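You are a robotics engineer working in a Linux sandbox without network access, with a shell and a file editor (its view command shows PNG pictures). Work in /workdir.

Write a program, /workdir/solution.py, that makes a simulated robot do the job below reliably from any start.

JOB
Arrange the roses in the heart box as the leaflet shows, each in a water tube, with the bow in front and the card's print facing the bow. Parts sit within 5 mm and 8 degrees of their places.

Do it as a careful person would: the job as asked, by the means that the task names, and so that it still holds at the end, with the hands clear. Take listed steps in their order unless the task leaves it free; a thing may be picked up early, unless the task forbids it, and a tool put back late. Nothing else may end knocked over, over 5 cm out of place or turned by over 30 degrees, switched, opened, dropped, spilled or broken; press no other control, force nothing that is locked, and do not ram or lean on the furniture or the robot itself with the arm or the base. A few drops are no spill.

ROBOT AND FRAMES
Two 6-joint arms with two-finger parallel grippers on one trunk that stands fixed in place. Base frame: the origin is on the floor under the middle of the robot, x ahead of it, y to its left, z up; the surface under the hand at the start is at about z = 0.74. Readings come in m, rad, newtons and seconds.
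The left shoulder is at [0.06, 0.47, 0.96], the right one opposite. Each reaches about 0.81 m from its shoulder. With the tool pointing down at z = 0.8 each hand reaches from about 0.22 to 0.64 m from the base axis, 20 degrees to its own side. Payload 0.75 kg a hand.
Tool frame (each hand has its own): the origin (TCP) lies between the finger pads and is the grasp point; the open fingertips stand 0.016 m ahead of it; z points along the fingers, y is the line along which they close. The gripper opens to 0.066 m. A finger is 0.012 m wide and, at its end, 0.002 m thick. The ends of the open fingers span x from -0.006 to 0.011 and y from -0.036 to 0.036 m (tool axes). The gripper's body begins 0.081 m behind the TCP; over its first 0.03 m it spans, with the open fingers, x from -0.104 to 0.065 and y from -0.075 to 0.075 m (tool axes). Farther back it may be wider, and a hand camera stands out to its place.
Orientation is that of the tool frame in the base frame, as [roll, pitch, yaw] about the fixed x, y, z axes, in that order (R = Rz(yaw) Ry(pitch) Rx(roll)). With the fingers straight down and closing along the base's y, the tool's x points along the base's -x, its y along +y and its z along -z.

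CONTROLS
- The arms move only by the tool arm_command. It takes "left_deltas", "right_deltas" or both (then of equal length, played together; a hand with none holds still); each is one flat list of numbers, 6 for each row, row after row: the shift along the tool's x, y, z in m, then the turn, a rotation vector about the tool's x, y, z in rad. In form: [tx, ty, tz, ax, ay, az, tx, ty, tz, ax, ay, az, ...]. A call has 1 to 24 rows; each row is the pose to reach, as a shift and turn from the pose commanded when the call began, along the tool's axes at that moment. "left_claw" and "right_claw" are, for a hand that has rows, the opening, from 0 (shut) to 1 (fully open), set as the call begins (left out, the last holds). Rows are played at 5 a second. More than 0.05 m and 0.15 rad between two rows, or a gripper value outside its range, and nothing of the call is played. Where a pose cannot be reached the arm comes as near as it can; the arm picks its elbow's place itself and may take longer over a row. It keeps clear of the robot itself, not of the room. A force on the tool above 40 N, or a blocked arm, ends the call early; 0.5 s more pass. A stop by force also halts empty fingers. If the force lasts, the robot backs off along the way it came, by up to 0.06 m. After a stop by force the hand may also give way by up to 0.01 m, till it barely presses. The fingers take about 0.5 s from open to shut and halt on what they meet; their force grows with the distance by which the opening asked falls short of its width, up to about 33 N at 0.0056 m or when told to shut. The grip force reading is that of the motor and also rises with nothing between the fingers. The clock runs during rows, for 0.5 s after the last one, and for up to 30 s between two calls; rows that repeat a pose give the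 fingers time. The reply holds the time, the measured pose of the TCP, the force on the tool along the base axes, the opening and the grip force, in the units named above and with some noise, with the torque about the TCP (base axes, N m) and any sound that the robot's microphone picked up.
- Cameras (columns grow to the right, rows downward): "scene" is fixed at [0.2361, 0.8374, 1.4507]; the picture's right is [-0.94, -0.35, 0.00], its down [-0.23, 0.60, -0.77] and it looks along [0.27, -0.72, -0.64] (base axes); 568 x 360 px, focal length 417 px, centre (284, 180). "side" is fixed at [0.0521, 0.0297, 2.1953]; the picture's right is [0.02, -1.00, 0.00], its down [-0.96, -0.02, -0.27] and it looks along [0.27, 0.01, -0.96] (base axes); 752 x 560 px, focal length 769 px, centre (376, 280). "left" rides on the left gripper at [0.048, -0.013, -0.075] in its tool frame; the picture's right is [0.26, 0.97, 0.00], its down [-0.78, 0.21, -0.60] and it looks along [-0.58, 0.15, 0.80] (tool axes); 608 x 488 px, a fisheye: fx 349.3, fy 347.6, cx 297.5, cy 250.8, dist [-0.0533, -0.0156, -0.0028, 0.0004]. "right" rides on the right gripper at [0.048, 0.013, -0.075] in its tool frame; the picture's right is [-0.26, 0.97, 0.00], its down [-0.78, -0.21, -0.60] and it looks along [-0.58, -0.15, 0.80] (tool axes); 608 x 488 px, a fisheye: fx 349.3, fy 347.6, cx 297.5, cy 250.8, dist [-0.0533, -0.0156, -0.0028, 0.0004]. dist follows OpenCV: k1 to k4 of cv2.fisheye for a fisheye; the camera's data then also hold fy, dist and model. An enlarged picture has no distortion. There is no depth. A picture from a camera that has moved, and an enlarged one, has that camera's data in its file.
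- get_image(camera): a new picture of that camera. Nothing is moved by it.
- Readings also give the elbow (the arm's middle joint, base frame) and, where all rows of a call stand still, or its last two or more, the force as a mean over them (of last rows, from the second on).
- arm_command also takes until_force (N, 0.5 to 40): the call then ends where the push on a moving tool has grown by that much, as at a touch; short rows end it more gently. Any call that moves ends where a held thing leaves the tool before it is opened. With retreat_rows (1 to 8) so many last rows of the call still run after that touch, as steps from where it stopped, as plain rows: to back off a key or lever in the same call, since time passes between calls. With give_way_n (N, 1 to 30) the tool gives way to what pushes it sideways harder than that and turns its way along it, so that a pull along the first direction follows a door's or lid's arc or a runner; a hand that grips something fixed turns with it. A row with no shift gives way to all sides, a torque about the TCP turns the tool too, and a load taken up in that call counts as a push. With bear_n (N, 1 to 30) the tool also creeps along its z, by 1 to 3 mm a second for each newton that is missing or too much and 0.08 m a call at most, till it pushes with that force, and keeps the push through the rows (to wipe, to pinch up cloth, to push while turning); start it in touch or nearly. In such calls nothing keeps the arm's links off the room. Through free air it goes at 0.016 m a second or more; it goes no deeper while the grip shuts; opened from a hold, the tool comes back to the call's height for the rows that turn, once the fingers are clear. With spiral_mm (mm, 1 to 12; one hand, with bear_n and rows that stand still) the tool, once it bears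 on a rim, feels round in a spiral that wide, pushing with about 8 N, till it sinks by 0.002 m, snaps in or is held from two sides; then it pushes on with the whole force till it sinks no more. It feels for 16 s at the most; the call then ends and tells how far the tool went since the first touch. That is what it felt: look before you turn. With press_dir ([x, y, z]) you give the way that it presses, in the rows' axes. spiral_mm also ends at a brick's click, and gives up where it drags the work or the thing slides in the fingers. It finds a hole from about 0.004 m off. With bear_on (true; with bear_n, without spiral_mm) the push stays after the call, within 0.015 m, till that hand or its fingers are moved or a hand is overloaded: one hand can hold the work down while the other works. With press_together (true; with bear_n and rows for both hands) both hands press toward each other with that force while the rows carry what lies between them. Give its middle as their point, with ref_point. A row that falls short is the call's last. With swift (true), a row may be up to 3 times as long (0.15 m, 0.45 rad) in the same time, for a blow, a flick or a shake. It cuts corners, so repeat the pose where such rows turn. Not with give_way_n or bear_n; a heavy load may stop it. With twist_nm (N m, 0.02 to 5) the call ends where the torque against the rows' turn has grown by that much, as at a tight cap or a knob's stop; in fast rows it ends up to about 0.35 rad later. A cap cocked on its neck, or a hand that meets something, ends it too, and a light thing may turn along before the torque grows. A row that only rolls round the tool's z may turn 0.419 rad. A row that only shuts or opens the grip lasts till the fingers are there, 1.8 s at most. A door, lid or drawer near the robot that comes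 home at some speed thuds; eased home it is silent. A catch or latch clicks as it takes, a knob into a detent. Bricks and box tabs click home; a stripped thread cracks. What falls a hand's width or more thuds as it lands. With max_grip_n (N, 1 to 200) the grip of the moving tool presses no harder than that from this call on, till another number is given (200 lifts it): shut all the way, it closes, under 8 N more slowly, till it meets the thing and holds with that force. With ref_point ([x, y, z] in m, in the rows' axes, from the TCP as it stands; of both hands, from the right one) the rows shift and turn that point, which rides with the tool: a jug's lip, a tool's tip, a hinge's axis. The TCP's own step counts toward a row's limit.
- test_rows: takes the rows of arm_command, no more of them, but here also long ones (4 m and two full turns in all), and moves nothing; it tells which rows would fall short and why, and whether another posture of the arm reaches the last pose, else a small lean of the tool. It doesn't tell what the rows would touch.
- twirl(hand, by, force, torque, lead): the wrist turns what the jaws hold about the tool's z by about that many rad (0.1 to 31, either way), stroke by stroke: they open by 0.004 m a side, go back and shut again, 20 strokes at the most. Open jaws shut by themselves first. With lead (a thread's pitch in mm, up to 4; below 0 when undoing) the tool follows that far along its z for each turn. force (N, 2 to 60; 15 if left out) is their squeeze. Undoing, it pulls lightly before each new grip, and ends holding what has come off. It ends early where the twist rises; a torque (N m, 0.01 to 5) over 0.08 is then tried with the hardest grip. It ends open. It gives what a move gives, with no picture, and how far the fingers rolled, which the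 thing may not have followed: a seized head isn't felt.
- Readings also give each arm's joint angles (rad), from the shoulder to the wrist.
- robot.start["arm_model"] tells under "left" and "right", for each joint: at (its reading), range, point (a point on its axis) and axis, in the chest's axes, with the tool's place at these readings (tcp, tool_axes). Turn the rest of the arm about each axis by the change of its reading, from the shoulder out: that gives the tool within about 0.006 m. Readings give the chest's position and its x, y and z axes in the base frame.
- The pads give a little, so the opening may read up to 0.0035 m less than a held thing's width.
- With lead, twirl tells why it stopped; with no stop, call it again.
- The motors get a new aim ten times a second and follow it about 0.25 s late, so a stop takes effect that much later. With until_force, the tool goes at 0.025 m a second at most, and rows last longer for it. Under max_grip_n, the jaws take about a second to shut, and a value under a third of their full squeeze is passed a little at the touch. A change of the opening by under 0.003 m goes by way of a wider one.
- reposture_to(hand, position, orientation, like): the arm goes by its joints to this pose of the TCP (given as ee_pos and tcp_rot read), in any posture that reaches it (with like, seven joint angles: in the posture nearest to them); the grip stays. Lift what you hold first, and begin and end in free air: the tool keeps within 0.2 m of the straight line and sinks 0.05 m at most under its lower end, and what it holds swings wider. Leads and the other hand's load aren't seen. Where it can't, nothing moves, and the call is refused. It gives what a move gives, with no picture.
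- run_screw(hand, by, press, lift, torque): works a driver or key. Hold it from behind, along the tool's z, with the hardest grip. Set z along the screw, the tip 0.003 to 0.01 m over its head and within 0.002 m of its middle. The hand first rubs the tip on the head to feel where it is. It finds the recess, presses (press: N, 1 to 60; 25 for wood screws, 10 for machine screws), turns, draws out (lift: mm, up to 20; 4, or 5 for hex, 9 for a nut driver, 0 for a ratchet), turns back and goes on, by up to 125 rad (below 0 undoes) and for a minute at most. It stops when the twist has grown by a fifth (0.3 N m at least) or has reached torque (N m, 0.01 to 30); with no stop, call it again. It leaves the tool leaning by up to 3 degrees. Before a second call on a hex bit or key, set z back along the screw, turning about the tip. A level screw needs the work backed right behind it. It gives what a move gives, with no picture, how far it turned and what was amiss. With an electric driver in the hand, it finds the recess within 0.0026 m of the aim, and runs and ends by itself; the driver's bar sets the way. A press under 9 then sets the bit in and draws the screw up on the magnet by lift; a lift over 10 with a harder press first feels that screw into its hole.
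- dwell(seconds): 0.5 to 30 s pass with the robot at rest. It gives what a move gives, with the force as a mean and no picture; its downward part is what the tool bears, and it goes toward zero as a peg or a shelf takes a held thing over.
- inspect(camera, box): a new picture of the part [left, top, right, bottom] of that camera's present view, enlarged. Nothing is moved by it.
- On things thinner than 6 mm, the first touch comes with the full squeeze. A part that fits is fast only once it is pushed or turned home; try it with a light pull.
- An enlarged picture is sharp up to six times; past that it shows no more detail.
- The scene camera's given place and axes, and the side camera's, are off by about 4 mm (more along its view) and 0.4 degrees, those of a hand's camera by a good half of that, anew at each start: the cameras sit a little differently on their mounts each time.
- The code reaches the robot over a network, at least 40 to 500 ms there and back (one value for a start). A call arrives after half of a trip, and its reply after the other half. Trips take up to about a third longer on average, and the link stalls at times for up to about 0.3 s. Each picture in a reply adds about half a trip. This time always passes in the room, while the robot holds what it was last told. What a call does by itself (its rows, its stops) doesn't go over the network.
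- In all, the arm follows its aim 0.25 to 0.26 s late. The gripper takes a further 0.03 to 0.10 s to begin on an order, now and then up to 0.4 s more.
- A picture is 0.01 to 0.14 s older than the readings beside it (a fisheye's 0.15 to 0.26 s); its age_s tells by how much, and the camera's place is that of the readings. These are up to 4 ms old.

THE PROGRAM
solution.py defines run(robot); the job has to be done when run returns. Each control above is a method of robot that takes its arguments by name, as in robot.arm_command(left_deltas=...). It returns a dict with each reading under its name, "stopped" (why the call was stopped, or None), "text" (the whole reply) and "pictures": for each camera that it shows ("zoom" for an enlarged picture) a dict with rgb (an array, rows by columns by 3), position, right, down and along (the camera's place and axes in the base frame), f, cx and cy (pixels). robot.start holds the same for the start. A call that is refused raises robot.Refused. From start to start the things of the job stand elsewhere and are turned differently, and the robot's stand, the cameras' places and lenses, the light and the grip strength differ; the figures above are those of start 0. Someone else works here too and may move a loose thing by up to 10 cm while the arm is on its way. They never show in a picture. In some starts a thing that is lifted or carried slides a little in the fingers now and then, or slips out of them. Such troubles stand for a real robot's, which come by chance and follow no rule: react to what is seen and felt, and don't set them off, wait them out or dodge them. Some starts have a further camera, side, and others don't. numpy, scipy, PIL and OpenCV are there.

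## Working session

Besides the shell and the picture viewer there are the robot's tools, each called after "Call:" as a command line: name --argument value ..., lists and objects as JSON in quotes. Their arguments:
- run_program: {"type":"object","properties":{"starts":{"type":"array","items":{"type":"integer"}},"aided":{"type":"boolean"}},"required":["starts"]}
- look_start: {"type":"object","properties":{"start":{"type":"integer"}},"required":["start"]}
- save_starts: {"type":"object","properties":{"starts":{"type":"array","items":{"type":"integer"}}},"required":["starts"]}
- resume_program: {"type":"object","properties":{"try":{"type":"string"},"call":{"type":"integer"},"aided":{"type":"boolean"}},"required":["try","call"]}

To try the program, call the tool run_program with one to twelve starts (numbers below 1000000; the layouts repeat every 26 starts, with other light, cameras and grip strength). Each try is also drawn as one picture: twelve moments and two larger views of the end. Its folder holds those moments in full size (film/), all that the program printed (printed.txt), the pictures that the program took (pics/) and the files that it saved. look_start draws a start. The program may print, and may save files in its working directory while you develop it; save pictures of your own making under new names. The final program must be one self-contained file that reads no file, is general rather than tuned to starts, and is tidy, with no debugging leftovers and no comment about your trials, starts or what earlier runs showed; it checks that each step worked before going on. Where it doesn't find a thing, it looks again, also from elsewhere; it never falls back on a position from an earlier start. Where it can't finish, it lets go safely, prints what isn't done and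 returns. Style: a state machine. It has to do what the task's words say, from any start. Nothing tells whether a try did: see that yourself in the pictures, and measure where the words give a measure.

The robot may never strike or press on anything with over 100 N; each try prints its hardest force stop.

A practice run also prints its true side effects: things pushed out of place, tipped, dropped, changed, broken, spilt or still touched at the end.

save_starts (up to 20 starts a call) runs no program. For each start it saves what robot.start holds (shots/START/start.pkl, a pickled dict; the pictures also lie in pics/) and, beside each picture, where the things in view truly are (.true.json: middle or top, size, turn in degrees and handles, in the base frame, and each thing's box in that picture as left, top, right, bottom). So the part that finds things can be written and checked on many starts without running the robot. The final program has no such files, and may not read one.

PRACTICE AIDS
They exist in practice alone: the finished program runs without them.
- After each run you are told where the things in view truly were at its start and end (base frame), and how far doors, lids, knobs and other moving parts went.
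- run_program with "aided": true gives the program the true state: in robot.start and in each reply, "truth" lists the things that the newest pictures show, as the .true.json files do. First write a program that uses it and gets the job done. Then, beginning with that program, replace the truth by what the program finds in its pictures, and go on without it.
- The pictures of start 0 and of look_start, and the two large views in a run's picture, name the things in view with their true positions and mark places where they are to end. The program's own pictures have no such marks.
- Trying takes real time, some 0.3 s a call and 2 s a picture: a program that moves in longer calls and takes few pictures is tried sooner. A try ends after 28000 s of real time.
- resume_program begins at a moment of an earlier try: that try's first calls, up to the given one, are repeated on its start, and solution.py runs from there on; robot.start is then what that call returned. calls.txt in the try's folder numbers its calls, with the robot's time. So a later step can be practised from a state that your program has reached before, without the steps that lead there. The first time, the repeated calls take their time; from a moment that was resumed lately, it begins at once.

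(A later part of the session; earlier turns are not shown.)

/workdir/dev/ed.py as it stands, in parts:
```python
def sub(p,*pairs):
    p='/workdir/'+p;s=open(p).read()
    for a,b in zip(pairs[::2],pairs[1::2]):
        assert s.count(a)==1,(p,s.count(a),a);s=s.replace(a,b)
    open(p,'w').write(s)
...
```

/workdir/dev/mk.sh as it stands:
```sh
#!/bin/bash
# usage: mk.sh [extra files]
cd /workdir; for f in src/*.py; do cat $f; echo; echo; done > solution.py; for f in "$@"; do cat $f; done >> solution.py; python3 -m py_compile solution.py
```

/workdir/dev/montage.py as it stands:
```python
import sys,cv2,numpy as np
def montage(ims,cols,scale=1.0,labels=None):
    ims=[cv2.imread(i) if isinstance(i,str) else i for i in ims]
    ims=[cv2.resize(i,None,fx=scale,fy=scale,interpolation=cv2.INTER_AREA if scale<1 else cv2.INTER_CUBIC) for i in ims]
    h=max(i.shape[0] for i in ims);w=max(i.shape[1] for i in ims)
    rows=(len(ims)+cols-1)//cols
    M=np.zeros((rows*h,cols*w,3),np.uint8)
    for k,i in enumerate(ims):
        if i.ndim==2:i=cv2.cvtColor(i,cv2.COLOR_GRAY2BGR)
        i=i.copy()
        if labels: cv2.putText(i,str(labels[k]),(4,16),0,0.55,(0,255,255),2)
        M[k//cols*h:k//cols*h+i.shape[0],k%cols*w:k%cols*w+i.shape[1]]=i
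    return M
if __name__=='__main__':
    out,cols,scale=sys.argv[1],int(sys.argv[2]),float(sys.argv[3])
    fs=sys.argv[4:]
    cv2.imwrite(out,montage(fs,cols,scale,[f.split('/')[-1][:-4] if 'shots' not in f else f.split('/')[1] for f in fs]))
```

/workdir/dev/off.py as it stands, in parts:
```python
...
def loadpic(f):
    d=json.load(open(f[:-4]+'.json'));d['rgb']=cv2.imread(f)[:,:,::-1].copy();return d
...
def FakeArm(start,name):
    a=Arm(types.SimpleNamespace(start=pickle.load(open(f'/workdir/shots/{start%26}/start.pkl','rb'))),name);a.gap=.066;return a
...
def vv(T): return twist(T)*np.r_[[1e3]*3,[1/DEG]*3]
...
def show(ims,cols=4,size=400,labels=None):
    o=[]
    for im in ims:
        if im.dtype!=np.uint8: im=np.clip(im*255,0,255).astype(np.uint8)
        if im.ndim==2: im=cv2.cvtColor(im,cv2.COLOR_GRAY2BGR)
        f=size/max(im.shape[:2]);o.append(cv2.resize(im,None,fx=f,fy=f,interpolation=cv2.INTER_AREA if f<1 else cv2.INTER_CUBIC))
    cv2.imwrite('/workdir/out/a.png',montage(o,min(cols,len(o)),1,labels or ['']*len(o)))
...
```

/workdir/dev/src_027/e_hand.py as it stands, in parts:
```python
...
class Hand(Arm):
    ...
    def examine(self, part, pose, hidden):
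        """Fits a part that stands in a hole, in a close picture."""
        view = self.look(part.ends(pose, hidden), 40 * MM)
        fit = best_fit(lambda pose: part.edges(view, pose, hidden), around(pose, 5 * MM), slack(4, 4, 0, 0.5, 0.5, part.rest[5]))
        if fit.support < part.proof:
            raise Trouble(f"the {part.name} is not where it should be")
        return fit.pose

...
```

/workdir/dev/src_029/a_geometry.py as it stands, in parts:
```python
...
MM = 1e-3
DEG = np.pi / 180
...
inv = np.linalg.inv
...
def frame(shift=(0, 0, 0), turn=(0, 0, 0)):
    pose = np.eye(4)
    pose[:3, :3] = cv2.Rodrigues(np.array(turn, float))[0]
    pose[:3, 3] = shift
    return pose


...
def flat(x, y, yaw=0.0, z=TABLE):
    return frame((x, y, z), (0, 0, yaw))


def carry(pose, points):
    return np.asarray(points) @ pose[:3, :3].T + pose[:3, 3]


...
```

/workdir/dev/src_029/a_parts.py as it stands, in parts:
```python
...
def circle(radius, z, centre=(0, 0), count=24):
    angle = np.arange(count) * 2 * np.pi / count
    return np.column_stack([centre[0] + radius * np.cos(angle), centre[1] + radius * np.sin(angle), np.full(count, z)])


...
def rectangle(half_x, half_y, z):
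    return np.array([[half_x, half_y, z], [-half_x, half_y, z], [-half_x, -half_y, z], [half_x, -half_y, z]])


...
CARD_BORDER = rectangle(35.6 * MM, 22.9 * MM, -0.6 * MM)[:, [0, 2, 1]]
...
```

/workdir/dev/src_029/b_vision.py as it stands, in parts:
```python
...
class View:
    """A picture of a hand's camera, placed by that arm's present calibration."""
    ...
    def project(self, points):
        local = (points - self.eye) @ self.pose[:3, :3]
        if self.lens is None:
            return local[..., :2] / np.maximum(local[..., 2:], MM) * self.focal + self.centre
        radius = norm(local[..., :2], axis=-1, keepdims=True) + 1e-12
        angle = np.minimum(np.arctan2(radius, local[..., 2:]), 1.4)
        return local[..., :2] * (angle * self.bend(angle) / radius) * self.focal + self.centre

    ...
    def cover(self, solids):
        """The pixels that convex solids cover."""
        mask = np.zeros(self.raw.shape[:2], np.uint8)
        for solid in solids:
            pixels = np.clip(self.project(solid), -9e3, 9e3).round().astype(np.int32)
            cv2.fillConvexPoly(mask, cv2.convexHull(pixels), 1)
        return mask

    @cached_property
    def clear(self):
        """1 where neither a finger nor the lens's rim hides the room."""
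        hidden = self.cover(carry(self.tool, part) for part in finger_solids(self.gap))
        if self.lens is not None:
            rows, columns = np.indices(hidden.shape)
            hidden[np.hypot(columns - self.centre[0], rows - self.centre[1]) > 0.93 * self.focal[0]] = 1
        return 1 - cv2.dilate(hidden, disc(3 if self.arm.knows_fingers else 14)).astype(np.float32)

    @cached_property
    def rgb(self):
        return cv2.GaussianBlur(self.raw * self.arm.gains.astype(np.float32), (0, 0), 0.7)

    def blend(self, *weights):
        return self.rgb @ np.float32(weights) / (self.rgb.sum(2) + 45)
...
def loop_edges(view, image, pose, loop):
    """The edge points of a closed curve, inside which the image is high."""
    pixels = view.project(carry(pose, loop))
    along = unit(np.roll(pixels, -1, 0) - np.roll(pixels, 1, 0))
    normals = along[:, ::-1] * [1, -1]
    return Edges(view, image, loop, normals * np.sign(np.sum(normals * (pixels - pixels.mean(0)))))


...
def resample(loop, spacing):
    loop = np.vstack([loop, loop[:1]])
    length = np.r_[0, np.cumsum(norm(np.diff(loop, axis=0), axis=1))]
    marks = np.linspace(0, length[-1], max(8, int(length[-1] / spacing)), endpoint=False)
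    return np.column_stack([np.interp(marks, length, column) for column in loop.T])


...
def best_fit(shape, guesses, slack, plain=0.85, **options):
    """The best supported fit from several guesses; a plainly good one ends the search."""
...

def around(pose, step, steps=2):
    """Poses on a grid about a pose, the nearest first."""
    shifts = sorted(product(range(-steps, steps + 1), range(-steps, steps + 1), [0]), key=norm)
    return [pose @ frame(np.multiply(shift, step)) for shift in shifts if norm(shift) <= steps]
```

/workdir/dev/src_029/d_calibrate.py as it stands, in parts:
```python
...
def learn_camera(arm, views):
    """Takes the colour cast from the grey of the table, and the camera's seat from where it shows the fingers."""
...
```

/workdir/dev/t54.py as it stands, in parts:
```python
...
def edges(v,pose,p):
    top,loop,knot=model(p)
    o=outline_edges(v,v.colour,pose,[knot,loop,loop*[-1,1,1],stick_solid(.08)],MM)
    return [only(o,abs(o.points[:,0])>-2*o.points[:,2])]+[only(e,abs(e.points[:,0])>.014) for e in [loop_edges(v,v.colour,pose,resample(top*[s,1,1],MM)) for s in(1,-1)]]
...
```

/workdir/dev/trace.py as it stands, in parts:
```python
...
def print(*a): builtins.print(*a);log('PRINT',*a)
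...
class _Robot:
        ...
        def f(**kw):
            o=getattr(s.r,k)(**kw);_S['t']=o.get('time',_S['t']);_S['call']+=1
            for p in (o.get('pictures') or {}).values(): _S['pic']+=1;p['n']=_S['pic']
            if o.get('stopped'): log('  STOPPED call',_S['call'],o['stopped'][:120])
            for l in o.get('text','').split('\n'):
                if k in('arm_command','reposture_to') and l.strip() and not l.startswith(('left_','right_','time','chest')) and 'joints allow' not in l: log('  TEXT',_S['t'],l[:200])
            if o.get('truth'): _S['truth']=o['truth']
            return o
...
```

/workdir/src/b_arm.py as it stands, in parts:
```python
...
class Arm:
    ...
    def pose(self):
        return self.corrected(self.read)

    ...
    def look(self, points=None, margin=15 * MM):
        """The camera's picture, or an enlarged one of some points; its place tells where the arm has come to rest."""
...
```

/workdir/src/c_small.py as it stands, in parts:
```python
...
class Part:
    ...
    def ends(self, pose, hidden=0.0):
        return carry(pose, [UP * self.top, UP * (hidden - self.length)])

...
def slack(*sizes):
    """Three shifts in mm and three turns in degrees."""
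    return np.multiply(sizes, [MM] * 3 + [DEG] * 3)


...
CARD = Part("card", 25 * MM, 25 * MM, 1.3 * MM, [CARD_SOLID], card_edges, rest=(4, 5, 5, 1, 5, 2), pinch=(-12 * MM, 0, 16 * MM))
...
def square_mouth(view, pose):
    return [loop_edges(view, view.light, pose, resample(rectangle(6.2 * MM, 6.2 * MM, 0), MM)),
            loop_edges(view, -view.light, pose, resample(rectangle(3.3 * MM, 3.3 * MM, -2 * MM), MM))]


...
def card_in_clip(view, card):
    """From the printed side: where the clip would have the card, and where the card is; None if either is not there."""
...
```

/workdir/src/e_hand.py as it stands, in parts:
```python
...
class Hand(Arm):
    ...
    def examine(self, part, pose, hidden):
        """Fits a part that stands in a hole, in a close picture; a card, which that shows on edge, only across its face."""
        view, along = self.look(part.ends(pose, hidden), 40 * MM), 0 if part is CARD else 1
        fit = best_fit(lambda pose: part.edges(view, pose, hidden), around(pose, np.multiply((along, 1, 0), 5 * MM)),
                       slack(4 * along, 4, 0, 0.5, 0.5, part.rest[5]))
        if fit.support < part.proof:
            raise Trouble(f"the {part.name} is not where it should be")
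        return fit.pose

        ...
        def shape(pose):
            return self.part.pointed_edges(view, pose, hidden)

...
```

```bash
cd /workdir; cat > /tmp/e.py <<'E'
exec(open('/workdir/dev/ed.py').read())
sub('src/c_small.py',
'''    return [loop_edges(view, view.light, pose, resample(rectangle(6.2 * MM, 6.2 * MM, 0), MM)),
            loop_edges(view, -view.light, pose, resample(rectangle(3.3 * MM, 3.3 * MM, -2 * MM), MM))]''',
'''    return [loop_edges(view, view.stark, pose, resample(rectangle(6.2 * MM, 6.2 * MM, 0), MM)),
            loop_edges(view, -view.stark, pose, resample(rectangle(3.3 * MM, 3.3 * MM, -2 * MM), MM))]''')
sub('src/b_vision.py',
'''    @cached_property
    def dark(self):''','''    @cached_property
    def stark(self):
        """Brings out the faint edges in the box's shade."""
        return 2.5 * self.light

    @cached_property
    def dark(self):''',
'''def around(pose, step, steps=2):''','''def across(pose):
    """Poses that are shifted and lean along a pose's y, the nearest first."""
    return [pose @ frame((0, y * MM, 0), (lean * DEG, 0, 0)) for y, lean in sorted(product(np.arange(-10, 11, 2.5), (0, 2, -2)), key=norm)]


def around(pose, step, steps=2):''')
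sub('src/e_hand.py',
'''        view, along = self.look(part.ends(pose, hidden), 40 * MM), 0 if part is CARD else 1
        fit = best_fit(lambda pose: part.edges(view, pose, hidden), around(pose, np.multiply((along, 1, 0), 5 * MM)),
                       slack(4 * along, 4, 0, 0.5, 0.5, part.rest[5]))''',
'''        view = self.look(part.ends(pose, hidden), 40 * MM)
        guesses, along = (across(pose), 0) if part is CARD else (around(pose, 5 * MM), 4)
        fit = best_fit(lambda pose: part.edges(view, pose, hidden), guesses, slack(along, 4, 0, 0.5, 0.5, part.rest[5]))''')
E
python3 /tmp/e.py; python3 dev/mock.py 0 11 | grep -v "^Not done" | cut -c1-220; cat dev/sup.py; python3 dev/sup.py 021 022 027 029 031 | cut -c1-150
```

```text
0 t=956 cpu 9 {'take_card': {'lean': 40.11}}
11 t=1027 cpu 9 {'lay_insert': {'lq4lo': 0.001}, 'take_rose': {'lean': 26.931}, 'lend_stand': {'lent': 1.0}, 'take_card': {'rjump': 0.025, 'lean': 14.898}, 'return_stand': {'rjump': 0.025}}
"""sup.py RUNS: lowest supports by state/part/fit"""
import sys,glob,re,numpy as np
R={}
for f in sorted(sum((glob.glob(f'/workdir/runs/{a}_*/log.txt') for a in sys.argv[1:]),[])):
    r=f.split('/')[-2].replace('start','')
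    for l in open(f):
        if l.startswith('STATE'): st=re.sub(r' \d.*| t=.*|the ','',l[6:].strip())
        m=re.match(r' +fit#(\d+) (\S+).* sup (\S+) n (\d+) \[(.*)\]',l)
        if m and m[2]!='recognise': R.setdefault((st,m[2]),[]).append((float(m[3]),r+':'+m[1],np.array(m[5].split(),float)))
for k,a in sorted(R.items()):
    a.sort(key=lambda x:x[0]);print(*k,len(a),'med %.2f'%a[len(a)//2][0],' '.join('%.2f@%s'%x[:2] for x in a[:2]),abs(np.array([x[2] for x in a])).max(0).round().astype(int))
check_insert insert check_insert 50 med 0.98 0.96@021_217:83 0.96@021_221:72 [6 6 2 0 1 1]
check_part bow misfit 49 med 0.92 0.85@031_292:251 0.86@021_216:238 [3 2 2 1 0 1]
check_part card card_in_clip 113 med 0.86 0.58@021_217:248 0.62@022_223:304 [22  9  6  5  7  4]
check_part card examine 20 med 0.95 0.71@022_223:305 0.74@022_239:306 [5 6 0 2 0 4]
check_part card find_print 23 med 0.86 0.24@029_265:266 0.74@031_290:256 [23  7  8  4 11  2]
check_part card holder misfit 50 med 0.86 0.76@029_259:127 0.77@029_270:128 [4 2 4 2 2 3]
check_part rose bloom 399 med 0.99 0.86@022_222:220 0.88@021_215:144 [0 0 0 0 0 0]
check_part tube misfit 402 med 0.81 0.63@022_222:101 0.63@022_225:98 [ 0  2 27  1  0  0]
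find_card card examine 30 med 0.84 0.71@022_239:299 0.72@022_224:298 [ 7 12  0  1  2  4]
find_card card find_print 20 med 0.98 0.87@029_272:238 0.87@031_275:267 [3 5 3 2 1 1]
lay_insert insert lay_insert 50 med 0.99 0.85@031_293:79 0.89@027_253:79 [1 1 2 1 2 2]
pass_rose rose find_mouth 368 med 1.00 0.78@027_253:150 0.80@022_246:194 [7 4 0 0 0 0]
pass_rose rose fit_held 733 med 0.99 0.50@029_263:141 0.53@022_242:207 [ 0  4  0  4 10  0]
pass_rose rose show 59 med 0.91 0.76@022_228:251 0.77@022_223:258 [8 1 6 4 6 0]
recover bow find_box 10 med 0.22 0.15@022_223:285 0.16@022_226:281 [7 3 0 0 0 2]
recover card card_in_clip 8 med 0.81 0.28@027_11:245 0.74@022_226:311 [15  9  6  1  4  2]
recover card find_box 6 med 0.59 0.53@027_11:243 0.54@029_265:275 [3 2 1 0 0 1]
recover card find_print 4 med 0.26 0.25@029_265:269 0.25@029_265:281 [22 10 23  0  7  2]
recover rose bloom 6 med 0.00 0.00@021_213:232 0.00@021_213:252 [0 0 0 0 0 0]
recover rose find_box 37 med 0.83 0.09@022_223:236 0.11@022_226:231 [7 3 4 0 0 3]
recover tube find_box 10 med 0.09 0.02@022_227:101 0.06@022_246:85 [3 6 0 0 0 3]
set_part bow find_mouth 52 med 0.79 0.57@029_263:251 0.58@031_292:249 [2 4 0 0 0 0]
set_part bow fit_held 103 med 0.82 0.32@021_219:253 0.33@029_258:241 [0 1 0 2 8 1]
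set_part card find_mouth 54 med 0.92 0.70@021_220:236 0.70@027_251:264 [7 5 0 0 0 0]
set_part card fit_held 83 med 1.00 0.36@029_265:264 0.64@029_265:262 [ 3  1  4  5 28  3]
set_part card holder find_mouth 50 med 0.91 0.81@029_263:132 0.82@031_295:129 [2 4 0 0 0 0]
set_part card holder fit_held 100 med 0.87 0.75@031_292:131 0.77@027_251:132 [0 1 5 1 2 6]
set_part rose find_mouth 415 med 1.00 0.57@027_251:187 0.66@021_214:179 [7 4 0 0 0 0]
set_part rose fit_held 496 med 0.88 0.39@021_219:181 0.50@021_213:222 [ 0  4  0  5 12  0]
set_part rose stalk_enters 320 med 1.00 0.46@029_265:202 0.48@029_263:203 [4 3 0 0 0 0]
set_part tube find_mouth 400 med 0.98 0.65@022_225:86 0.65@022_225:114 [5 2 0 0 0 0]
set_part tube fit_held 800 med 0.77 0.53@021_218:126 0.55@022_228:132 [1 2 5 4 6 0]
survey insert learn_camera 100 med 1.00 0.93@029_270:0 0.98@031_292:0 [4 3 9 0 0 0]
take_card card examine 52 med 0.95 0.45@029_265:274 0.46@029_265:282 [7 5 0 4 1 2]
take_insert insert lift_insert 53 med 0.96 0.83@021_221:68 0.87@021_219:89 [3 2 2 0 0 0]
take_over_rose rose find_leaning 421 med 0.92 0.55@022_246:153 0.57@022_246:237 [1 0 3 0 8 0]
take_over_rose rose find_mouth 842 med 1.00 0.00@021_221:127 0.00@021_221:155 [6 6 0 0 0 0]
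take_pick bow examine 49 med 0.91 0.84@031_275:257 0.85@021_212:239 [3 6 0 1 1 1]
take_pick card holder examine 50 med 0.96 0.84@027_254:131 0.87@027_253:126 [4 4 0 1 1 3]
take_rose rose bloom 406 med 0.99 0.00@021_213:250 0.00@021_213:255 [0 0 0 0 0 0]
take_rose rose find_standing 320 med 0.93 0.00@022_222:159 0.00@022_222:224 [6 7 0 1 0 0]
take_tube tube examine 400 med 0.96 0.76@029_259:81 0.78@031_295:90 [3 3 0 1 1 0]
```

View /workdir/runs/031_start292/film.png

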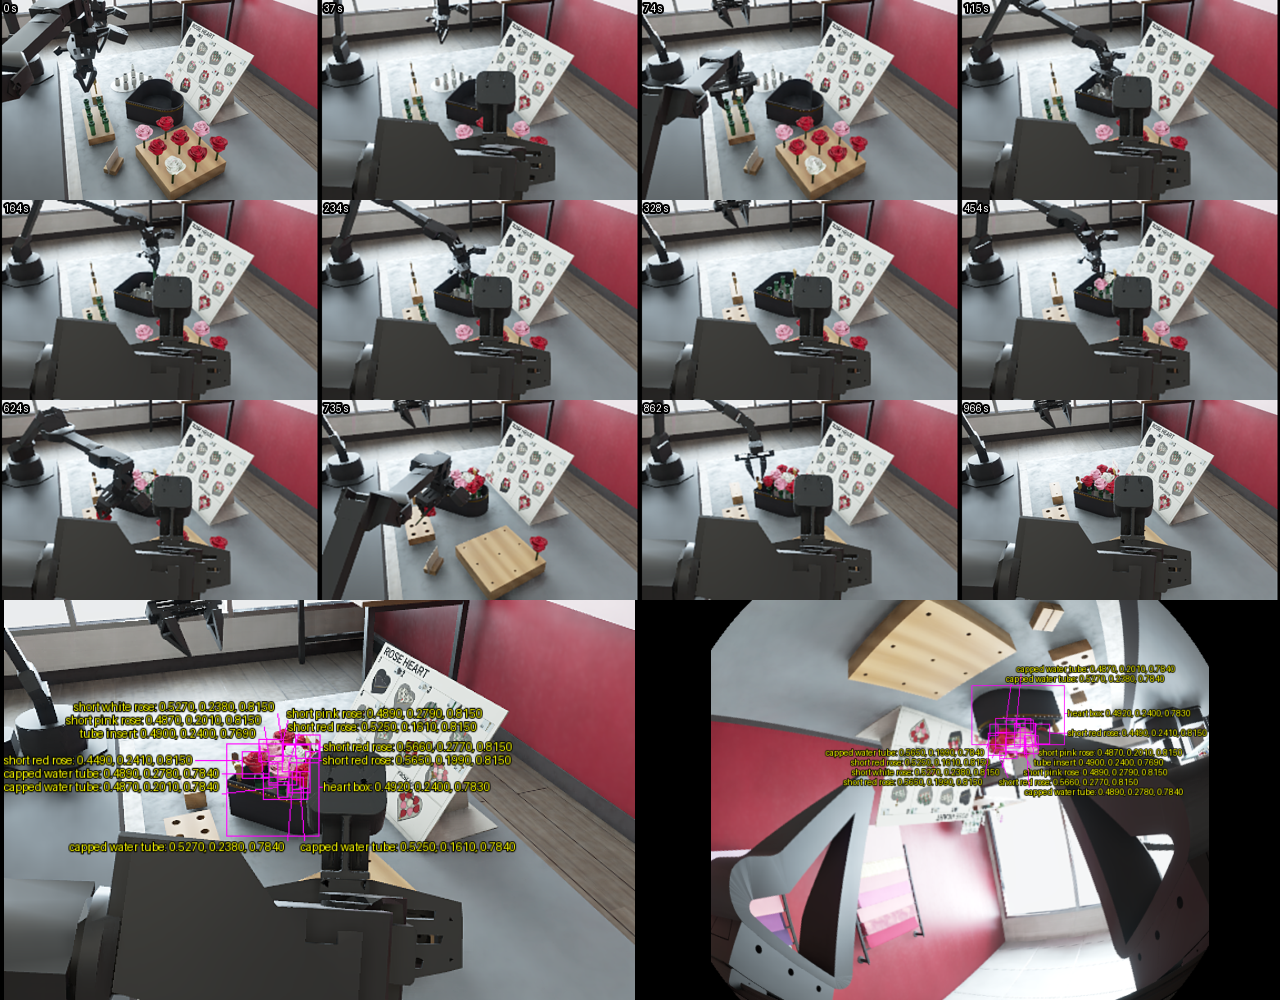

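```bash
cd /workdir; dev/mk.sh; python3 - <<'E'
s=open('/workdir/solution.py').read().rstrip('\n')+'\n';open('/workdir/solution.py','w').write(s)
E
python3 dev/unused.py | head -3; tail -5 solution.py; grep -nE "open\(|pickle|truth|print\(" solution.py; cp solution.py dev/solution_032.py; cp -r src dev/src_032; md5sum solution.py
```

```text
unused ['_']
undefined set()
longest [(149, 1163), (150, 1442), (151, 188), (151, 965), (155, 1432)] 1887
        print(f"Stopped, since {self.trouble}. Not done: {', '.join(step.name for step in self.steps) or 'the last look'}.")


def run(robot):
    Job(robot).run()
524:    def footprint(self, view, image, height):
764:    wood = plan.footprint(view, view.warm, size[2])
805:    white = 3 * plan.contrast(*plan.level(view, view.light, TABLE + BOX_RIM), 0.15) - plan.footprint(view, view.dark, BOX_RIM)
969:def find_print(view, card, hidden):
973:    if fit.support < 0.52 or not shows_print(view, fit.pose):
990:    card = find_print(view, home.pose, 0) if home.support > 0.55 else None
1082:def shows_print(view, card):
1785:            card = (find_print if shows_print(view, card) else find_back)(view, card, 17 * MM)
1837:                print(f"Not done: {step.name} is no longer seen in its place.")
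1881:                print(f"The {hand.name} hand is not clear: {trouble}")
1882:        print(f"Stopped, since {self.trouble}. Not done: {', '.join(step.name for step in self.steps) or 'the last look'}.")
ddae0dac799f2de94f0bba179a8ea0d2  solution.py
```

Call:
run_program --starts '[296,297,298,303,305,308,312,313,314,315]'

```text
start 296: the program ran to its end; ended at 1146 s after 632 calls; force stops 0; side effects: none; picture: runs/032_start296/film.png
truly, at the start (base frame, m): heart box middle [0.489, 0.072, 0.783], turned -86.0 degrees; tube insert middle [0.501, 0.4, 0.765], turned -74.0 degrees; capped water tube middle [0.266, 0.148, 0.785], turned -94.0 degrees; short red rose middle [0.526, -0.221, 0.81], turned -94.0 degrees; capped water tube middle [0.263, 0.1, 0.785], turned -94.0 degrees; short pink rose middle [0.452, -0.137, 0.81], turned -47.0 degrees; capped water tube middle [0.259, 0.052, 0.785], turned -94.0 degrees; short pink rose middle [0.605, -0.228, 0.81], turned 0.0 degrees; capped water tube middle [0.256, 0.004, 0.785], turned -94.0 degrees; short white rose middle [0.441, -0.295, 0.81], turned 47.0 degrees; capped water tube middle [0.314, 0.145, 0.785], turned -94.0 degrees; short red rose middle [0.52, -0.301, 0.81], turned 94.0 degrees; capped water tube middle [0.311, 0.097, 0.785], turned -94.0 degrees; short red rose middle [0.447, -0.215, 0.81], turned 141.0 degrees; capped water tube middle [0.307, 0.049, 0.785], turned -94.0 degrees; short red rose middle [0.599, -0.309, 0.81], turned -172.0 degrees
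truly, at the end (base frame, m): heart box middle [0.457, 0.212, 0.783], turned -90.0 degrees; tube insert middle [0.456, 0.213, 0.769], turned -90.0 degrees; capped water tube middle [0.532, 0.174, 0.784], turned -135.0 degrees; short red rose middle [0.493, 0.136, 0.815], turned -79.0 degrees; capped water tube middle [0.531, 0.252, 0.784], turned -49.0 degrees; short pink rose middle [0.454, 0.173, 0.815], turned -44.0 degrees; capped water tube middle [0.493, 0.135, 0.784], turned -45.0 degrees; short pink rose middle [0.453, 0.251, 0.815], turned 52.0 degrees; capped water tube middle [0.492, 0.291, 0.784], turned -32.0 degrees; short white rose middle [0.493, 0.213, 0.815], turned 49.0 degrees; capped water tube middle [0.492, 0.213, 0.784], turned -135.0 degrees; short red rose middle [0.531, 0.252, 0.815], turned 161.0 degrees; capped water tube middle [0.454, 0.174, 0.784], turned -45.0 degrees; short red rose middle [0.532, 0.174, 0.815], turned 108.0 degrees; capped water tube middle [0.453, 0.251, 0.784], turned -41.0 degrees; short red rose middle [0.414, 0.212, 0.815], turned -148.0 degrees

start 297: the program ran to its end; ended at 1245 s after 642 calls; force stops 0; side effects: none; picture: runs/032_start297/film.png
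truly, at the start (base frame, m): heart box middle [0.608, 0.071, 0.783], turned -89.0 degrees; tube insert middle [0.576, 0.368, 0.765], turned 85.0 degrees; capped water tube middle [0.361, 0.1, 0.785], turned -91.0 degrees; short red rose middle [0.6, -0.239, 0.81], turned -81.0 degrees; capped water tube middle [0.36, 0.052, 0.785], turned -91.0 degrees; short pink rose middle [0.508, -0.174, 0.81], turned -34.0 degrees; capped water tube middle [0.359, 0.004, 0.785], turned -91.0 degrees; short pink rose middle [0.678, -0.227, 0.81], turned 13.0 degrees; capped water tube middle [0.358, -0.044, 0.785], turned -91.0 degrees; short white rose middle [0.534, -0.33, 0.81], turned 60.0 degrees; capped water tube middle [0.409, 0.099, 0.785], turned -91.0 degrees; short red rose middle [0.613, -0.318, 0.81], turned 107.0 degrees; capped water tube middle [0.408, 0.051, 0.785], turned -91.0 degrees; short red rose middle [0.522, -0.251, 0.81], turned 154.0 degrees; capped water tube middle [0.407, 0.003, 0.785], turned -91.0 degrees; short red rose middle [0.692, -0.306, 0.81], turned -159.0 degrees
truly, at the end (base frame, m): heart box middle [0.515, 0.351, 0.783], turned -90.0 degrees; tube insert middle [0.516, 0.349, 0.769], turned -90.0 degrees; capped water tube middle [0.591, 0.31, 0.784], turned -45.0 degrees; short red rose middle [0.553, 0.272, 0.815], turned -165.0 degrees; capped water tube middle [0.592, 0.388, 0.784], turned -40.0 degrees; short pink rose middle [0.513, 0.311, 0.815], turned -131.0 degrees; capped water tube middle [0.553, 0.272, 0.784], turned -43.0 degrees; short pink rose middle [0.514, 0.387, 0.815], turned -42.0 degrees; capped water tube middle [0.552, 0.427, 0.784], turned -45.0 degrees; short white rose middle [0.553, 0.349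, 0.815], turned 45.0 degrees; capped water tube middle [0.553, 0.349, 0.784], turned -139.0 degrees; short red rose middle [0.591, 0.388, 0.815], turned 137.0 degrees; capped water tube middle [0.514, 0.31, 0.784], turned -51.0 degrees; short red rose middle [0.591, 0.311, 0.815], turned 23.0 degrees; capped water tube middle [0.514, 0.388, 0.784], turned -45.0 degrees; short red rose middle [0.475, 0.349, 0.815], turned -174.0 degrees

start 298: the program ran to its end; ended at 976 s after 610 calls; force stops 0; side effects: none; picture: runs/032_start298/film.png
truly, at the start (base frame, m): heart box middle [0.617, 0.131, 0.783], turned -97.0 degrees; tube insert middle [0.642, 0.408, 0.765], turned -87.0 degrees; capped water tube middle [0.384, 0.202, 0.785], turned -90.0 degrees; short red rose middle [0.611, -0.149, 0.81], turned -108.0 degrees; capped water tube middle [0.384, 0.154, 0.785], turned -90.0 degrees; short pink rose middle [0.558, -0.05, 0.81], turned -61.0 degrees; capped water tube middle [0.384, 0.106, 0.785], turned -90.0 degrees; short pink rose middle [0.686, -0.174, 0.81], turned -14.0 degrees; capped water tube middle [0.384, 0.058, 0.785], turned -90.0 degrees; short white rose middle [0.511, -0.201, 0.81], turned 33.0 degrees; capped water tube middle [0.432, 0.202, 0.785], turned -90.0 degrees; short red rose middle [0.587, -0.226, 0.81], turned 80.0 degrees; capped water tube middle [0.432, 0.154, 0.785], turned -90.0 degrees; short red rose middle [0.536, -0.125, 0.81], turned 127.0 degrees; capped water tube middle [0.432, 0.106, 0.785], turned -90.0 degrees; short red rose middle [0.662, -0.251, 0.81], turned 174.0 degrees
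truly, at the end (base frame, m): heart box middle [0.55, 0.485, 0.783], turned -91.0 degrees; tube insert middle [0.551, 0.483, 0.769], turned -92.0 degrees; capped water tube middle [0.625, 0.442, 0.784], turned -47.0 degrees; short red rose middle [0.585, 0.405, 0.815], turned -167.0 degrees; capped water tube middle [0.627, 0.52, 0.784], turned -48.0 degrees; short pink rose middle [0.548, 0.445, 0.815], turned -136.0 degrees; capped water tube middle [0.585, 0.404, 0.784], turned -45.0 degrees; short pink rose middle [0.55, 0.522, 0.815], turned -72.0 degrees; capped water tube middle [0.59, 0.56, 0.784], turned -46.0 degrees; short white rose middle [0.587, 0.483, 0.815], turned -27.0 degrees; capped water tube middle [0.587, 0.482, 0.784], turned -81.0 degrees; short red rose middle [0.625, 0.442, 0.815], turned -22.0 degrees; capped water tube middle [0.548, 0.444, 0.784], turned -45.0 degrees; short red rose middle [0.627, 0.519, 0.815], turned 108.0 degrees; capped water tube middle [0.55, 0.522, 0.784], turned -47.0 degrees; short red rose middle [0.59, 0.559, 0.815], turned 123.0 degrees

start 303: the program ran to its end; ended at 1175 s after 631 calls; force stops 0; side effects: none; picture: runs/032_start303/film.png
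truly, at the start (base frame, m): heart box middle [0.602, 0.136, 0.783], turned -95.0 degrees; tube insert middle [0.494, 0.484, 0.765], turned 167.0 degrees; capped water tube middle [0.388, 0.141, 0.785], turned -90.0 degrees; short red rose middle [0.608, -0.199, 0.81], turned -80.0 degrees; capped water tube middle [0.389, 0.093, 0.785], turned -90.0 degrees; short pink rose middle [0.515, -0.136, 0.81], turned -33.0 degrees; capped water tube middle [0.389, 0.045, 0.785], turned -90.0 degrees; short pink rose middle [0.686, -0.186, 0.81], turned 14.0 degrees; capped water tube middle [0.389, -0.003, 0.785], turned -90.0 degrees; short white rose middle [0.545, -0.292, 0.81], turned 61.0 degrees; capped water tube middle [0.436, 0.141, 0.785], turned -90.0 degrees; short red rose middle [0.623, -0.278, 0.81], turned 108.0 degrees; capped water tube middle [0.437, 0.093, 0.785], turned -90.0 degrees; short red rose middle [0.53, -0.213, 0.81], turned 155.0 degrees; capped water tube middle [0.437, 0.045, 0.785], turned -90.0 degrees; short red rose middle [0.702, -0.265, 0.81], turned -158.0 degrees
truly, at the end (base frame, m): heart box middle [0.527, 0.415, 0.783], turned -91.0 degrees; tube insert middle [0.527, 0.413, 0.769], turned -91.0 degrees; capped water tube middle [0.602, 0.373, 0.784], turned -78.0 degrees; short red rose middle [0.562, 0.334, 0.815], turned -107.0 degrees; capped water tube middle [0.603, 0.451, 0.784], turned -49.0 degrees; short pink rose middle [0.525, 0.374, 0.815], turned -71.0 degrees; capped water tube middle [0.562, 0.335, 0.784], turned -40.0 degrees; short pink rose middle [0.526, 0.452, 0.815], turned -8.0 degrees; capped water tube middle [0.565, 0.49, 0.784], turned -39.0 degrees; short white rose middle [0.564, 0.412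, 0.815], turned 15.0 degrees; capped water tube middle [0.564, 0.413, 0.784], turned -100.0 degrees; short red rose middle [0.604, 0.45, 0.815], turned 108.0 degrees; capped water tube middle [0.524, 0.374, 0.784], turned -46.0 degrees; short red rose middle [0.602, 0.373, 0.815], turned 88.0 degrees; capped water tube middle [0.526, 0.452, 0.784], turned -46.0 degrees; short red rose middle [0.486, 0.414, 0.815], turned 156.0 degrees

start 305: the program ran to its end; ended at 942 s after 597 calls; force stops 0; side effects: none; picture: runs/032_start305/film.png
truly, at the start (base frame, m): heart box middle [0.489, -0.011, 0.783], turned -90.0 degrees; tube insert middle [0.444, 0.264, 0.765], turned -67.0 degrees; capped water tube middle [0.213, 0.051, 0.785], turned -83.0 degrees; short red rose middle [0.455, -0.291, 0.81], turned -110.0 degrees; capped water tube middle [0.219, 0.003, 0.785], turned -83.0 degrees; short pink rose middle [0.407, -0.19, 0.81], turned -63.0 degrees; capped water tube middle [0.224, -0.045, 0.785], turned -83.0 degrees; short pink rose middle [0.53, -0.319, 0.81], turned -16.0 degrees; capped water tube middle [0.23, -0.092, 0.785], turned -83.0 degrees; short white rose middle [0.354, -0.339, 0.81], turned 31.0 degrees; capped water tube middle [0.261, 0.056, 0.785], turned -83.0 degrees; short red rose middle [0.429, -0.366, 0.81], turned 78.0 degrees; capped water tube middle [0.267, 0.008, 0.785], turned -83.0 degrees; short red rose middle [0.381, -0.264, 0.81], turned 125.0 degrees; capped water tube middle [0.272, -0.039, 0.785], turned -83.0 degrees; short red rose middle [0.503, -0.395, 0.81], turned 172.0 degrees
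truly, at the end (base frame, m): heart box middle [0.402, 0.13, 0.783], turned -90.0 degrees; tube insert middle [0.402, 0.131, 0.769], turned -90.0 degrees; capped water tube middle [0.477, 0.091, 0.784], turned -91.0 degrees; short red rose middle [0.438, 0.053, 0.815], turned -118.0 degrees; capped water tube middle [0.478, 0.17, 0.784], turned -1.0 degrees; short pink rose middle [0.399, 0.092, 0.815], turned -90.0 degrees; capped water tube middle [0.438, 0.053, 0.784], turned -5.0 degrees; short pink rose middle [0.4, 0.171, 0.815], turned -20.0 degrees; capped water tube middle [0.44, 0.209, 0.784], turned 0.0 degrees; short white rose middle [0.439, 0.131, 0.815], turned 37.0 degrees; capped water tube middle [0.439, 0.131, 0.784], turned -90.0 degrees; short red rose middle [0.478, 0.17, 0.815], turned 121.0 degrees; capped water tube middle [0.4, 0.092, 0.784], turned -10.0 degrees; short red rose middle [0.477, 0.092, 0.815], turned 74.0 degrees; capped water tube middle [0.4, 0.17, 0.784], turned -3.0 degrees; short red rose middle [0.361, 0.132, 0.815], turned 177.0 degrees

start 308: the program ran to its end; ended at 1165 s after 602 calls; force stops 0; side effects: none; picture: runs/032_start308/film.png
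truly, at the start (base frame, m): heart box middle [0.547, 0.141, 0.783], turned -93.0 degrees; tube insert middle [0.559, 0.407, 0.765], turned 168.0 degrees; capped water tube middle [0.332, 0.201, 0.785], turned -88.0 degrees; short red rose middle [0.558, -0.184, 0.81], turned -100.0 degrees; capped water tube middle [0.334, 0.153, 0.785], turned -88.0 degrees; short pink rose middle [0.493, -0.093, 0.81], turned -53.0 degrees; capped water tube middle [0.336, 0.105, 0.785], turned -88.0 degrees; short pink rose middle [0.636, -0.199, 0.81], turned -6.0 degrees; capped water tube middle [0.338, 0.057, 0.785], turned -88.0 degrees; short white rose middle [0.466, -0.249, 0.81], turned 41.0 degrees; capped water tube middle [0.38, 0.203, 0.785], turned -88.0 degrees; short red rose middle [0.545, -0.263, 0.81], turned 88.0 degrees; capped water tube middle [0.382, 0.155, 0.785], turned -88.0 degrees; short red rose middle [0.48, -0.171, 0.81], turned 135.0 degrees; capped water tube middle [0.384, 0.107, 0.785], turned -88.0 degrees; short red rose middle [0.623, -0.278, 0.81], turned -178.0 degrees
truly, at the end (base frame, m): heart box middle [0.532, 0.399, 0.783], turned -90.0 degrees; tube insert middle [0.534, 0.4, 0.769], turned -90.0 degrees; capped water tube middle [0.609, 0.361, 0.784], turned -76.0 degrees; short red rose middle [0.57, 0.323, 0.815], turned -38.0 degrees; capped water tube middle [0.61, 0.439, 0.784], turned -45.0 degrees; short pink rose middle [0.532, 0.361, 0.815], turned -13.0 degrees; capped water tube middle [0.57, 0.322, 0.784], turned -40.0 degrees; short pink rose middle [0.532, 0.439, 0.815], turned 59.0 degrees; capped water tube middle [0.571, 0.478, 0.784], turned -40.0 degrees; short white rose middle [0.571, 0.4, 0.815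], turned 106.0 degrees; capped water tube middle [0.571, 0.4, 0.784], turned -61.0 degrees; short red rose middle [0.61, 0.439, 0.815], turned -158.0 degrees; capped water tube middle [0.532, 0.361, 0.784], turned -44.0 degrees; short red rose middle [0.609, 0.361, 0.815], turned 141.0 degrees; capped water tube middle [0.532, 0.439, 0.784], turned -44.0 degrees; short red rose middle [0.492, 0.401, 0.815], turned -104.0 degrees

start 312: the program ran to its end; ended at 1340 s after 649 calls; force stops 0; side effects: none; picture: runs/032_start312/film.png
truly, at the start (base frame, m): heart box middle [0.541, 0.025, 0.783], turned -86.0 degrees; tube insert middle [0.587, 0.367, 0.765], turned -77.0 degrees; capped water tube middle [0.328, 0.103, 0.785], turned -86.0 degrees; short red rose middle [0.54, -0.278, 0.81], turned -101.0 degrees; capped water tube middle [0.331, 0.055, 0.785], turned -86.0 degrees; short pink rose middle [0.476, -0.186, 0.81], turned -54.0 degrees; capped water tube middle [0.334, 0.008, 0.785], turned -86.0 degrees; short pink rose middle [0.618, -0.294, 0.81], turned -7.0 degrees; capped water tube middle [0.337, -0.04, 0.785], turned -86.0 degrees; short white rose middle [0.447, -0.342, 0.81], turned 40.0 degrees; capped water tube middle [0.376, 0.106, 0.785], turned -86.0 degrees; short red rose middle [0.526, -0.357, 0.81], turned 87.0 degrees; capped water tube middle [0.379, 0.059, 0.785], turned -86.0 degrees; short red rose middle [0.463, -0.263, 0.81], turned 134.0 degrees; capped water tube middle [0.382, 0.011, 0.785], turned -86.0 degrees; short red rose middle [0.604, -0.374, 0.81], turned -179.0 degrees
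truly, at the end (base frame, m): heart box middle [0.526, 0.347, 0.783], turned -90.0 degrees; tube insert middle [0.527, 0.348, 0.769], turned -90.0 degrees; capped water tube middle [0.603, 0.309, 0.784], turned -43.0 degrees; short red rose middle [0.563, 0.271, 0.815], turned -131.0 degrees; capped water tube middle [0.603, 0.387, 0.784], turned -33.0 degrees; short pink rose middle [0.525, 0.309, 0.815], turned -88.0 degrees; capped water tube middle [0.564, 0.27, 0.784], turned -28.0 degrees; short pink rose middle [0.525, 0.386, 0.815], turned -23.0 degrees; capped water tube middle [0.564, 0.426, 0.784], turned -45.0 degrees; short white rose middle [0.564, 0.348, 0.815], turned 16.0 degrees; capped water tube middle [0.564, 0.348, 0.784], turned -45.0 degrees; short red rose middle [0.603, 0.387, 0.815], turned 115.0 degrees; capped water tube middle [0.525, 0.309, 0.784], turned -42.0 degrees; short red rose middle [0.603, 0.309, 0.815], turned 60.0 degrees; capped water tube middle [0.525, 0.387, 0.784], turned -37.0 degrees; short red rose middle [0.486, 0.348, 0.815], turned 167.0 degrees

start 313: the program ran to its end; ended at 1140 s after 591 calls; force stops 0; side effects: none; picture: runs/032_start313/film.png
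truly, at the start (base frame, m): heart box middle [0.581, 0.094, 0.783], turned -96.0 degrees; tube insert middle [0.537, 0.408, 0.765], turned 1.0 degrees; capped water tube middle [0.332, 0.154, 0.785], turned -93.0 degrees; short red rose middle [0.558, -0.17, 0.81], turned -91.0 degrees; capped water tube middle [0.33, 0.106, 0.785], turned -93.0 degrees; short pink rose middle [0.479, -0.089, 0.81], turned -44.0 degrees; capped water tube middle [0.327, 0.058, 0.785], turned -93.0 degrees; short pink rose middle [0.637, -0.172, 0.81], turned 3.0 degrees; capped water tube middle [0.325, 0.01, 0.785], turned -93.0 degrees; short white rose middle [0.477, -0.248, 0.81], turned 50.0 degrees; capped water tube middle [0.38, 0.151, 0.785], turned -93.0 degrees; short red rose middle [0.557, -0.25, 0.81], turned 97.0 degrees; capped water tube middle [0.378, 0.103, 0.785], turned -93.0 degrees; short red rose middle [0.479, -0.168, 0.81], turned 144.0 degrees; capped water tube middle [0.375, 0.055, 0.785], turned -93.0 degrees; short red rose middle [0.636, -0.253, 0.81], turned -169.0 degrees
truly, at the end (base frame, m): heart box middle [0.54, 0.37, 0.783], turned -90.0 degrees; tube insert middle [0.54, 0.368, 0.769], turned -90.0 degrees; capped water tube middle [0.616, 0.329, 0.784], turned -91.0 degrees; short red rose middle [0.576, 0.289, 0.815], turned -63.0 degrees; capped water tube middle [0.617, 0.406, 0.784], turned -46.0 degrees; short pink rose middle [0.538, 0.329, 0.815], turned -23.0 degrees; capped water tube middle [0.576, 0.29, 0.784], turned -44.0 degrees; short pink rose middle [0.538, 0.406, 0.815], turned 68.0 degrees; capped water tube middle [0.578, 0.445, 0.784], turned -36.0 degrees; short white rose middle [0.577, 0.368, 0.815],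 turned 79.0 degrees; capped water tube middle [0.577, 0.368, 0.784], turned -34.0 degrees; short red rose middle [0.617, 0.406, 0.815], turned 179.0 degrees; capped water tube middle [0.538, 0.329, 0.784], turned -91.0 degrees; short red rose middle [0.616, 0.329, 0.815], turned 120.0 degrees; capped water tube middle [0.538, 0.406, 0.784], turned -47.0 degrees; short red rose middle [0.498, 0.368, 0.815], turned -133.0 degrees

start 314: the program ran to its end; ended at 1074 s after 620 calls; force stops 0; side effects: none; picture: runs/032_start314/film.png
truly, at the start (base frame, m): heart box middle [0.501, 0.163, 0.783], turned -106.0 degrees; tube insert middle [0.513, 0.523, 0.765], turned -177.0 degrees; capped water tube middle [0.255, 0.189, 0.785], turned -88.0 degrees; short red rose middle [0.51, -0.138, 0.81], turned -64.0 degrees; capped water tube middle [0.257, 0.141, 0.785], turned -88.0 degrees; short pink rose middle [0.403, -0.104, 0.81], turned -17.0 degrees; capped water tube middle [0.258, 0.093, 0.785], turned -88.0 degrees; short pink rose middle [0.582, -0.104, 0.81], turned 30.0 degrees; capped water tube middle [0.259, 0.045, 0.785], turned -88.0 degrees; short white rose middle [0.475, -0.245, 0.81], turned 77.0 degrees; capped water tube middle [0.303, 0.19, 0.785], turned -88.0 degrees; short red rose middle [0.547, -0.209, 0.81], turned 124.0 degrees; capped water tube middle [0.305, 0.142, 0.785], turned -88.0 degrees; short red rose middle [0.439, -0.173, 0.81], turned 172.0 degrees; capped water tube middle [0.306, 0.094, 0.785], turned -88.0 degrees; short red rose middle [0.618, -0.175, 0.81], turned -142.0 degrees
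truly, at the end (base frame, m): heart box middle [0.47, 0.214, 0.783], turned -91.0 degrees; tube insert middle [0.47, 0.213, 0.769], turned -91.0 degrees; capped water tube middle [0.544, 0.173, 0.784], turned -84.0 degrees; short red rose middle [0.505, 0.135, 0.815], turned -88.0 degrees; capped water tube middle [0.546, 0.251, 0.784], turned -1.0 degrees; short pink rose middle [0.466, 0.174, 0.815], turned -7.0 degrees; capped water tube middle [0.505, 0.135, 0.784], turned -5.0 degrees; short pink rose middle [0.468, 0.253, 0.815], turned -5.0 degrees; capped water tube middle [0.508, 0.29, 0.784], turned -14.0 degrees; short white rose middle [0.506, 0.213, 0.815], turned 46.0 degrees; capped water tube middle [0.507, 0.213, 0.784], turned -86.0 degrees; short red rose middle [0.546, 0.251, 0.815], turned 141.0 degrees; capped water tube middle [0.467, 0.174, 0.784], turned -1.0 degrees; short red rose middle [0.545, 0.174, 0.815], turned 148.0 degrees; capped water tube middle [0.468, 0.253, 0.784], turned -40.0 degrees; short red rose middle [0.429, 0.214, 0.815], turned -170.0 degrees

start 315: the program ran to its end; ended at 1122 s after 583 calls; force stops 0; side effects: none; picture: runs/032_start315/film.png
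truly, at the start (base frame, m): heart box middle [0.552, 0.072, 0.783], turned -93.0 degrees; tube insert middle [0.605, 0.363, 0.765], turned -90.0 degrees; capped water tube middle [0.32, 0.153, 0.785], turned -86.0 degrees; short red rose middle [0.569, -0.203, 0.81], turned -83.0 degrees; capped water tube middle [0.323, 0.105, 0.785], turned -86.0 degrees; short pink rose middle [0.479, -0.136, 0.81], turned -36.0 degrees; capped water tube middle [0.326, 0.057, 0.785], turned -86.0 degrees; short pink rose middle [0.648, -0.194, 0.81], turned 11.0 degrees; capped water tube middle [0.329, 0.009, 0.785], turned -86.0 degrees; short white rose middle [0.501, -0.293, 0.81], turned 58.0 degrees; capped water tube middle [0.368, 0.156, 0.785], turned -86.0 degrees; short red rose middle [0.58, -0.283, 0.81], turned 105.0 degrees; capped water tube middle [0.371, 0.108, 0.785], turned -86.0 degrees; short red rose middle [0.491, -0.213, 0.81], turned 152.0 degrees; capped water tube middle [0.374, 0.06, 0.785], turned -86.0 degrees; short red rose middle [0.659, -0.274, 0.81], turned -161.0 degrees
truly, at the end (base frame, m): heart box middle [0.535, 0.428, 0.783], turned -91.0 degrees; tube insert middle [0.535, 0.428, 0.769], turned -90.0 degrees; capped water tube middle [0.611, 0.389, 0.784], turned -46.0 degrees; short red rose middle [0.571, 0.351, 0.815], turned -48.0 degrees; capped water tube middle [0.611, 0.467, 0.784], turned -36.0 degrees; short pink rose middle [0.532, 0.39, 0.815], turned 17.0 degrees; capped water tube middle [0.572, 0.351, 0.784], turned -43.0 degrees; short pink rose middle [0.533, 0.468, 0.815], turned 76.0 degrees; capped water tube middle [0.572, 0.506, 0.784], turned -34.0 degrees; short white rose middle [0.572, 0.428,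 0.815], turned 131.0 degrees; capped water tube middle [0.572, 0.428, 0.784], turned -45.0 degrees; short red rose middle [0.611, 0.468, 0.815], turned -138.0 degrees; capped water tube middle [0.533, 0.39, 0.784], turned -16.0 degrees; short red rose middle [0.611, 0.389, 0.815], turned 143.0 degrees; capped water tube middle [0.533, 0.467, 0.784], turned -36.0 degrees; short red rose middle [0.495, 0.429, 0.815], turned -81.0 degrees
```

```bash
cd /workdir; wc -c runs/032_*/printed.txt | head -12; ls runs/032_start312; head -5 runs/032_start312/calls.txt | cut -c1-200; grep -iE "left the tool|thud|stopp|slip|fell|click" runs/032_*/calls.txt | cut -c1-220 | head; echo ---; grep -iE "left the tool|thud|stopp|slip" runs/029_start262/calls.txt runs/029_start265/calls.txt | cut -c1-220 | head -5; for d in runs/032_*; do echo $d $(grep -c reposture $d/calls.txt) $(grep reposture $d/calls.txt | tail -n +3 | cut -c1-14 | tr '\n' ' '); done
```

```text
0 runs/032_start296/printed.txt
0 runs/032_start297/printed.txt
0 runs/032_start298/printed.txt
0 runs/032_start303/printed.txt
0 runs/032_start305/printed.txt
0 runs/032_start308/printed.txt
0 runs/032_start312/printed.txt
0 runs/032_start313/printed.txt
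0 runs/032_start314/printed.txt
0 runs/032_start315/printed.txt
0 total
calls.txt
film
film.png
pics
printed.txt
solution.py
1 1.1 s reposture_to
2 2.3 s reposture_to
3 7.5 s arm_command
4 10.6 s arm_command
5 11.1 s get_image
---
runs/032_start296 2
runs/032_start297 4 71 125.0 s rep 73 127.4 s rep
runs/032_start298 2
runs/032_start303 4 67 115.0 s rep 69 117.3 s rep
runs/032_start305 2
runs/032_start308 2
runs/032_start312 2
runs/032_start313 2
runs/032_start314 2
runs/032_start315 2
```

```bash
cd /workdir; cat > dev/clean_ends.py <<'E'
"""clean_ends.py RUN: measures the card in the clip from the last zoom picture of a run without instrumentation"""
exec(open('/workdir/dev/off.py').read())
np.set_printoptions(precision=1)
ims=[];L=[]
for d in sorted(glob.glob(f'/workdir/runs/{sys.argv[1]}_*')):
    P=sorted(glob.glob(d+'/pics/*_zoom.png'),key=lambda f:int(f.split('/')[-1].split('_')[0]))
    a=FakeArm(0,'left');a.knows_fingers=True
    W=[View(a,loadpic(f)) for f in sorted(glob.glob(d+'/pics/*_left.png'))[1:6]]
    try: learn_camera(a,W)
    except Trouble: pass
    a.mount=a.given_mount
    v=View(a,loadpic(P[-1]));v.clear[:]=1;best=None
    for dist in (.18,.17,.19):
        p=v.eye+dist*v.pose[:3,2];s=card_in_clip(v,flat(*p[:2],-90*DEG,p[2]))
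        if s: break
    print(d[-3:],s and vv(inv(s[0])@s[1]))
    im=cv2.imread(P[-1])
    if s:
        for u in v.project(carry(s[0],resample(CARD_BORDER,.004))): cv2.circle(im,tuple(int(x) for x in u),2,(255,0,0),-1)
    h=im.shape[0];ims.append(im[h//4:-h//4,h//5:-h//5]);L.append(d[-3:])
show(ims,5,320,L)
E
python3 dev/clean_ends.py 032
```

```text
296 None
297 None
298 None
303 None
305 None
308 None
312 None
313 None
314 None
315 None
```

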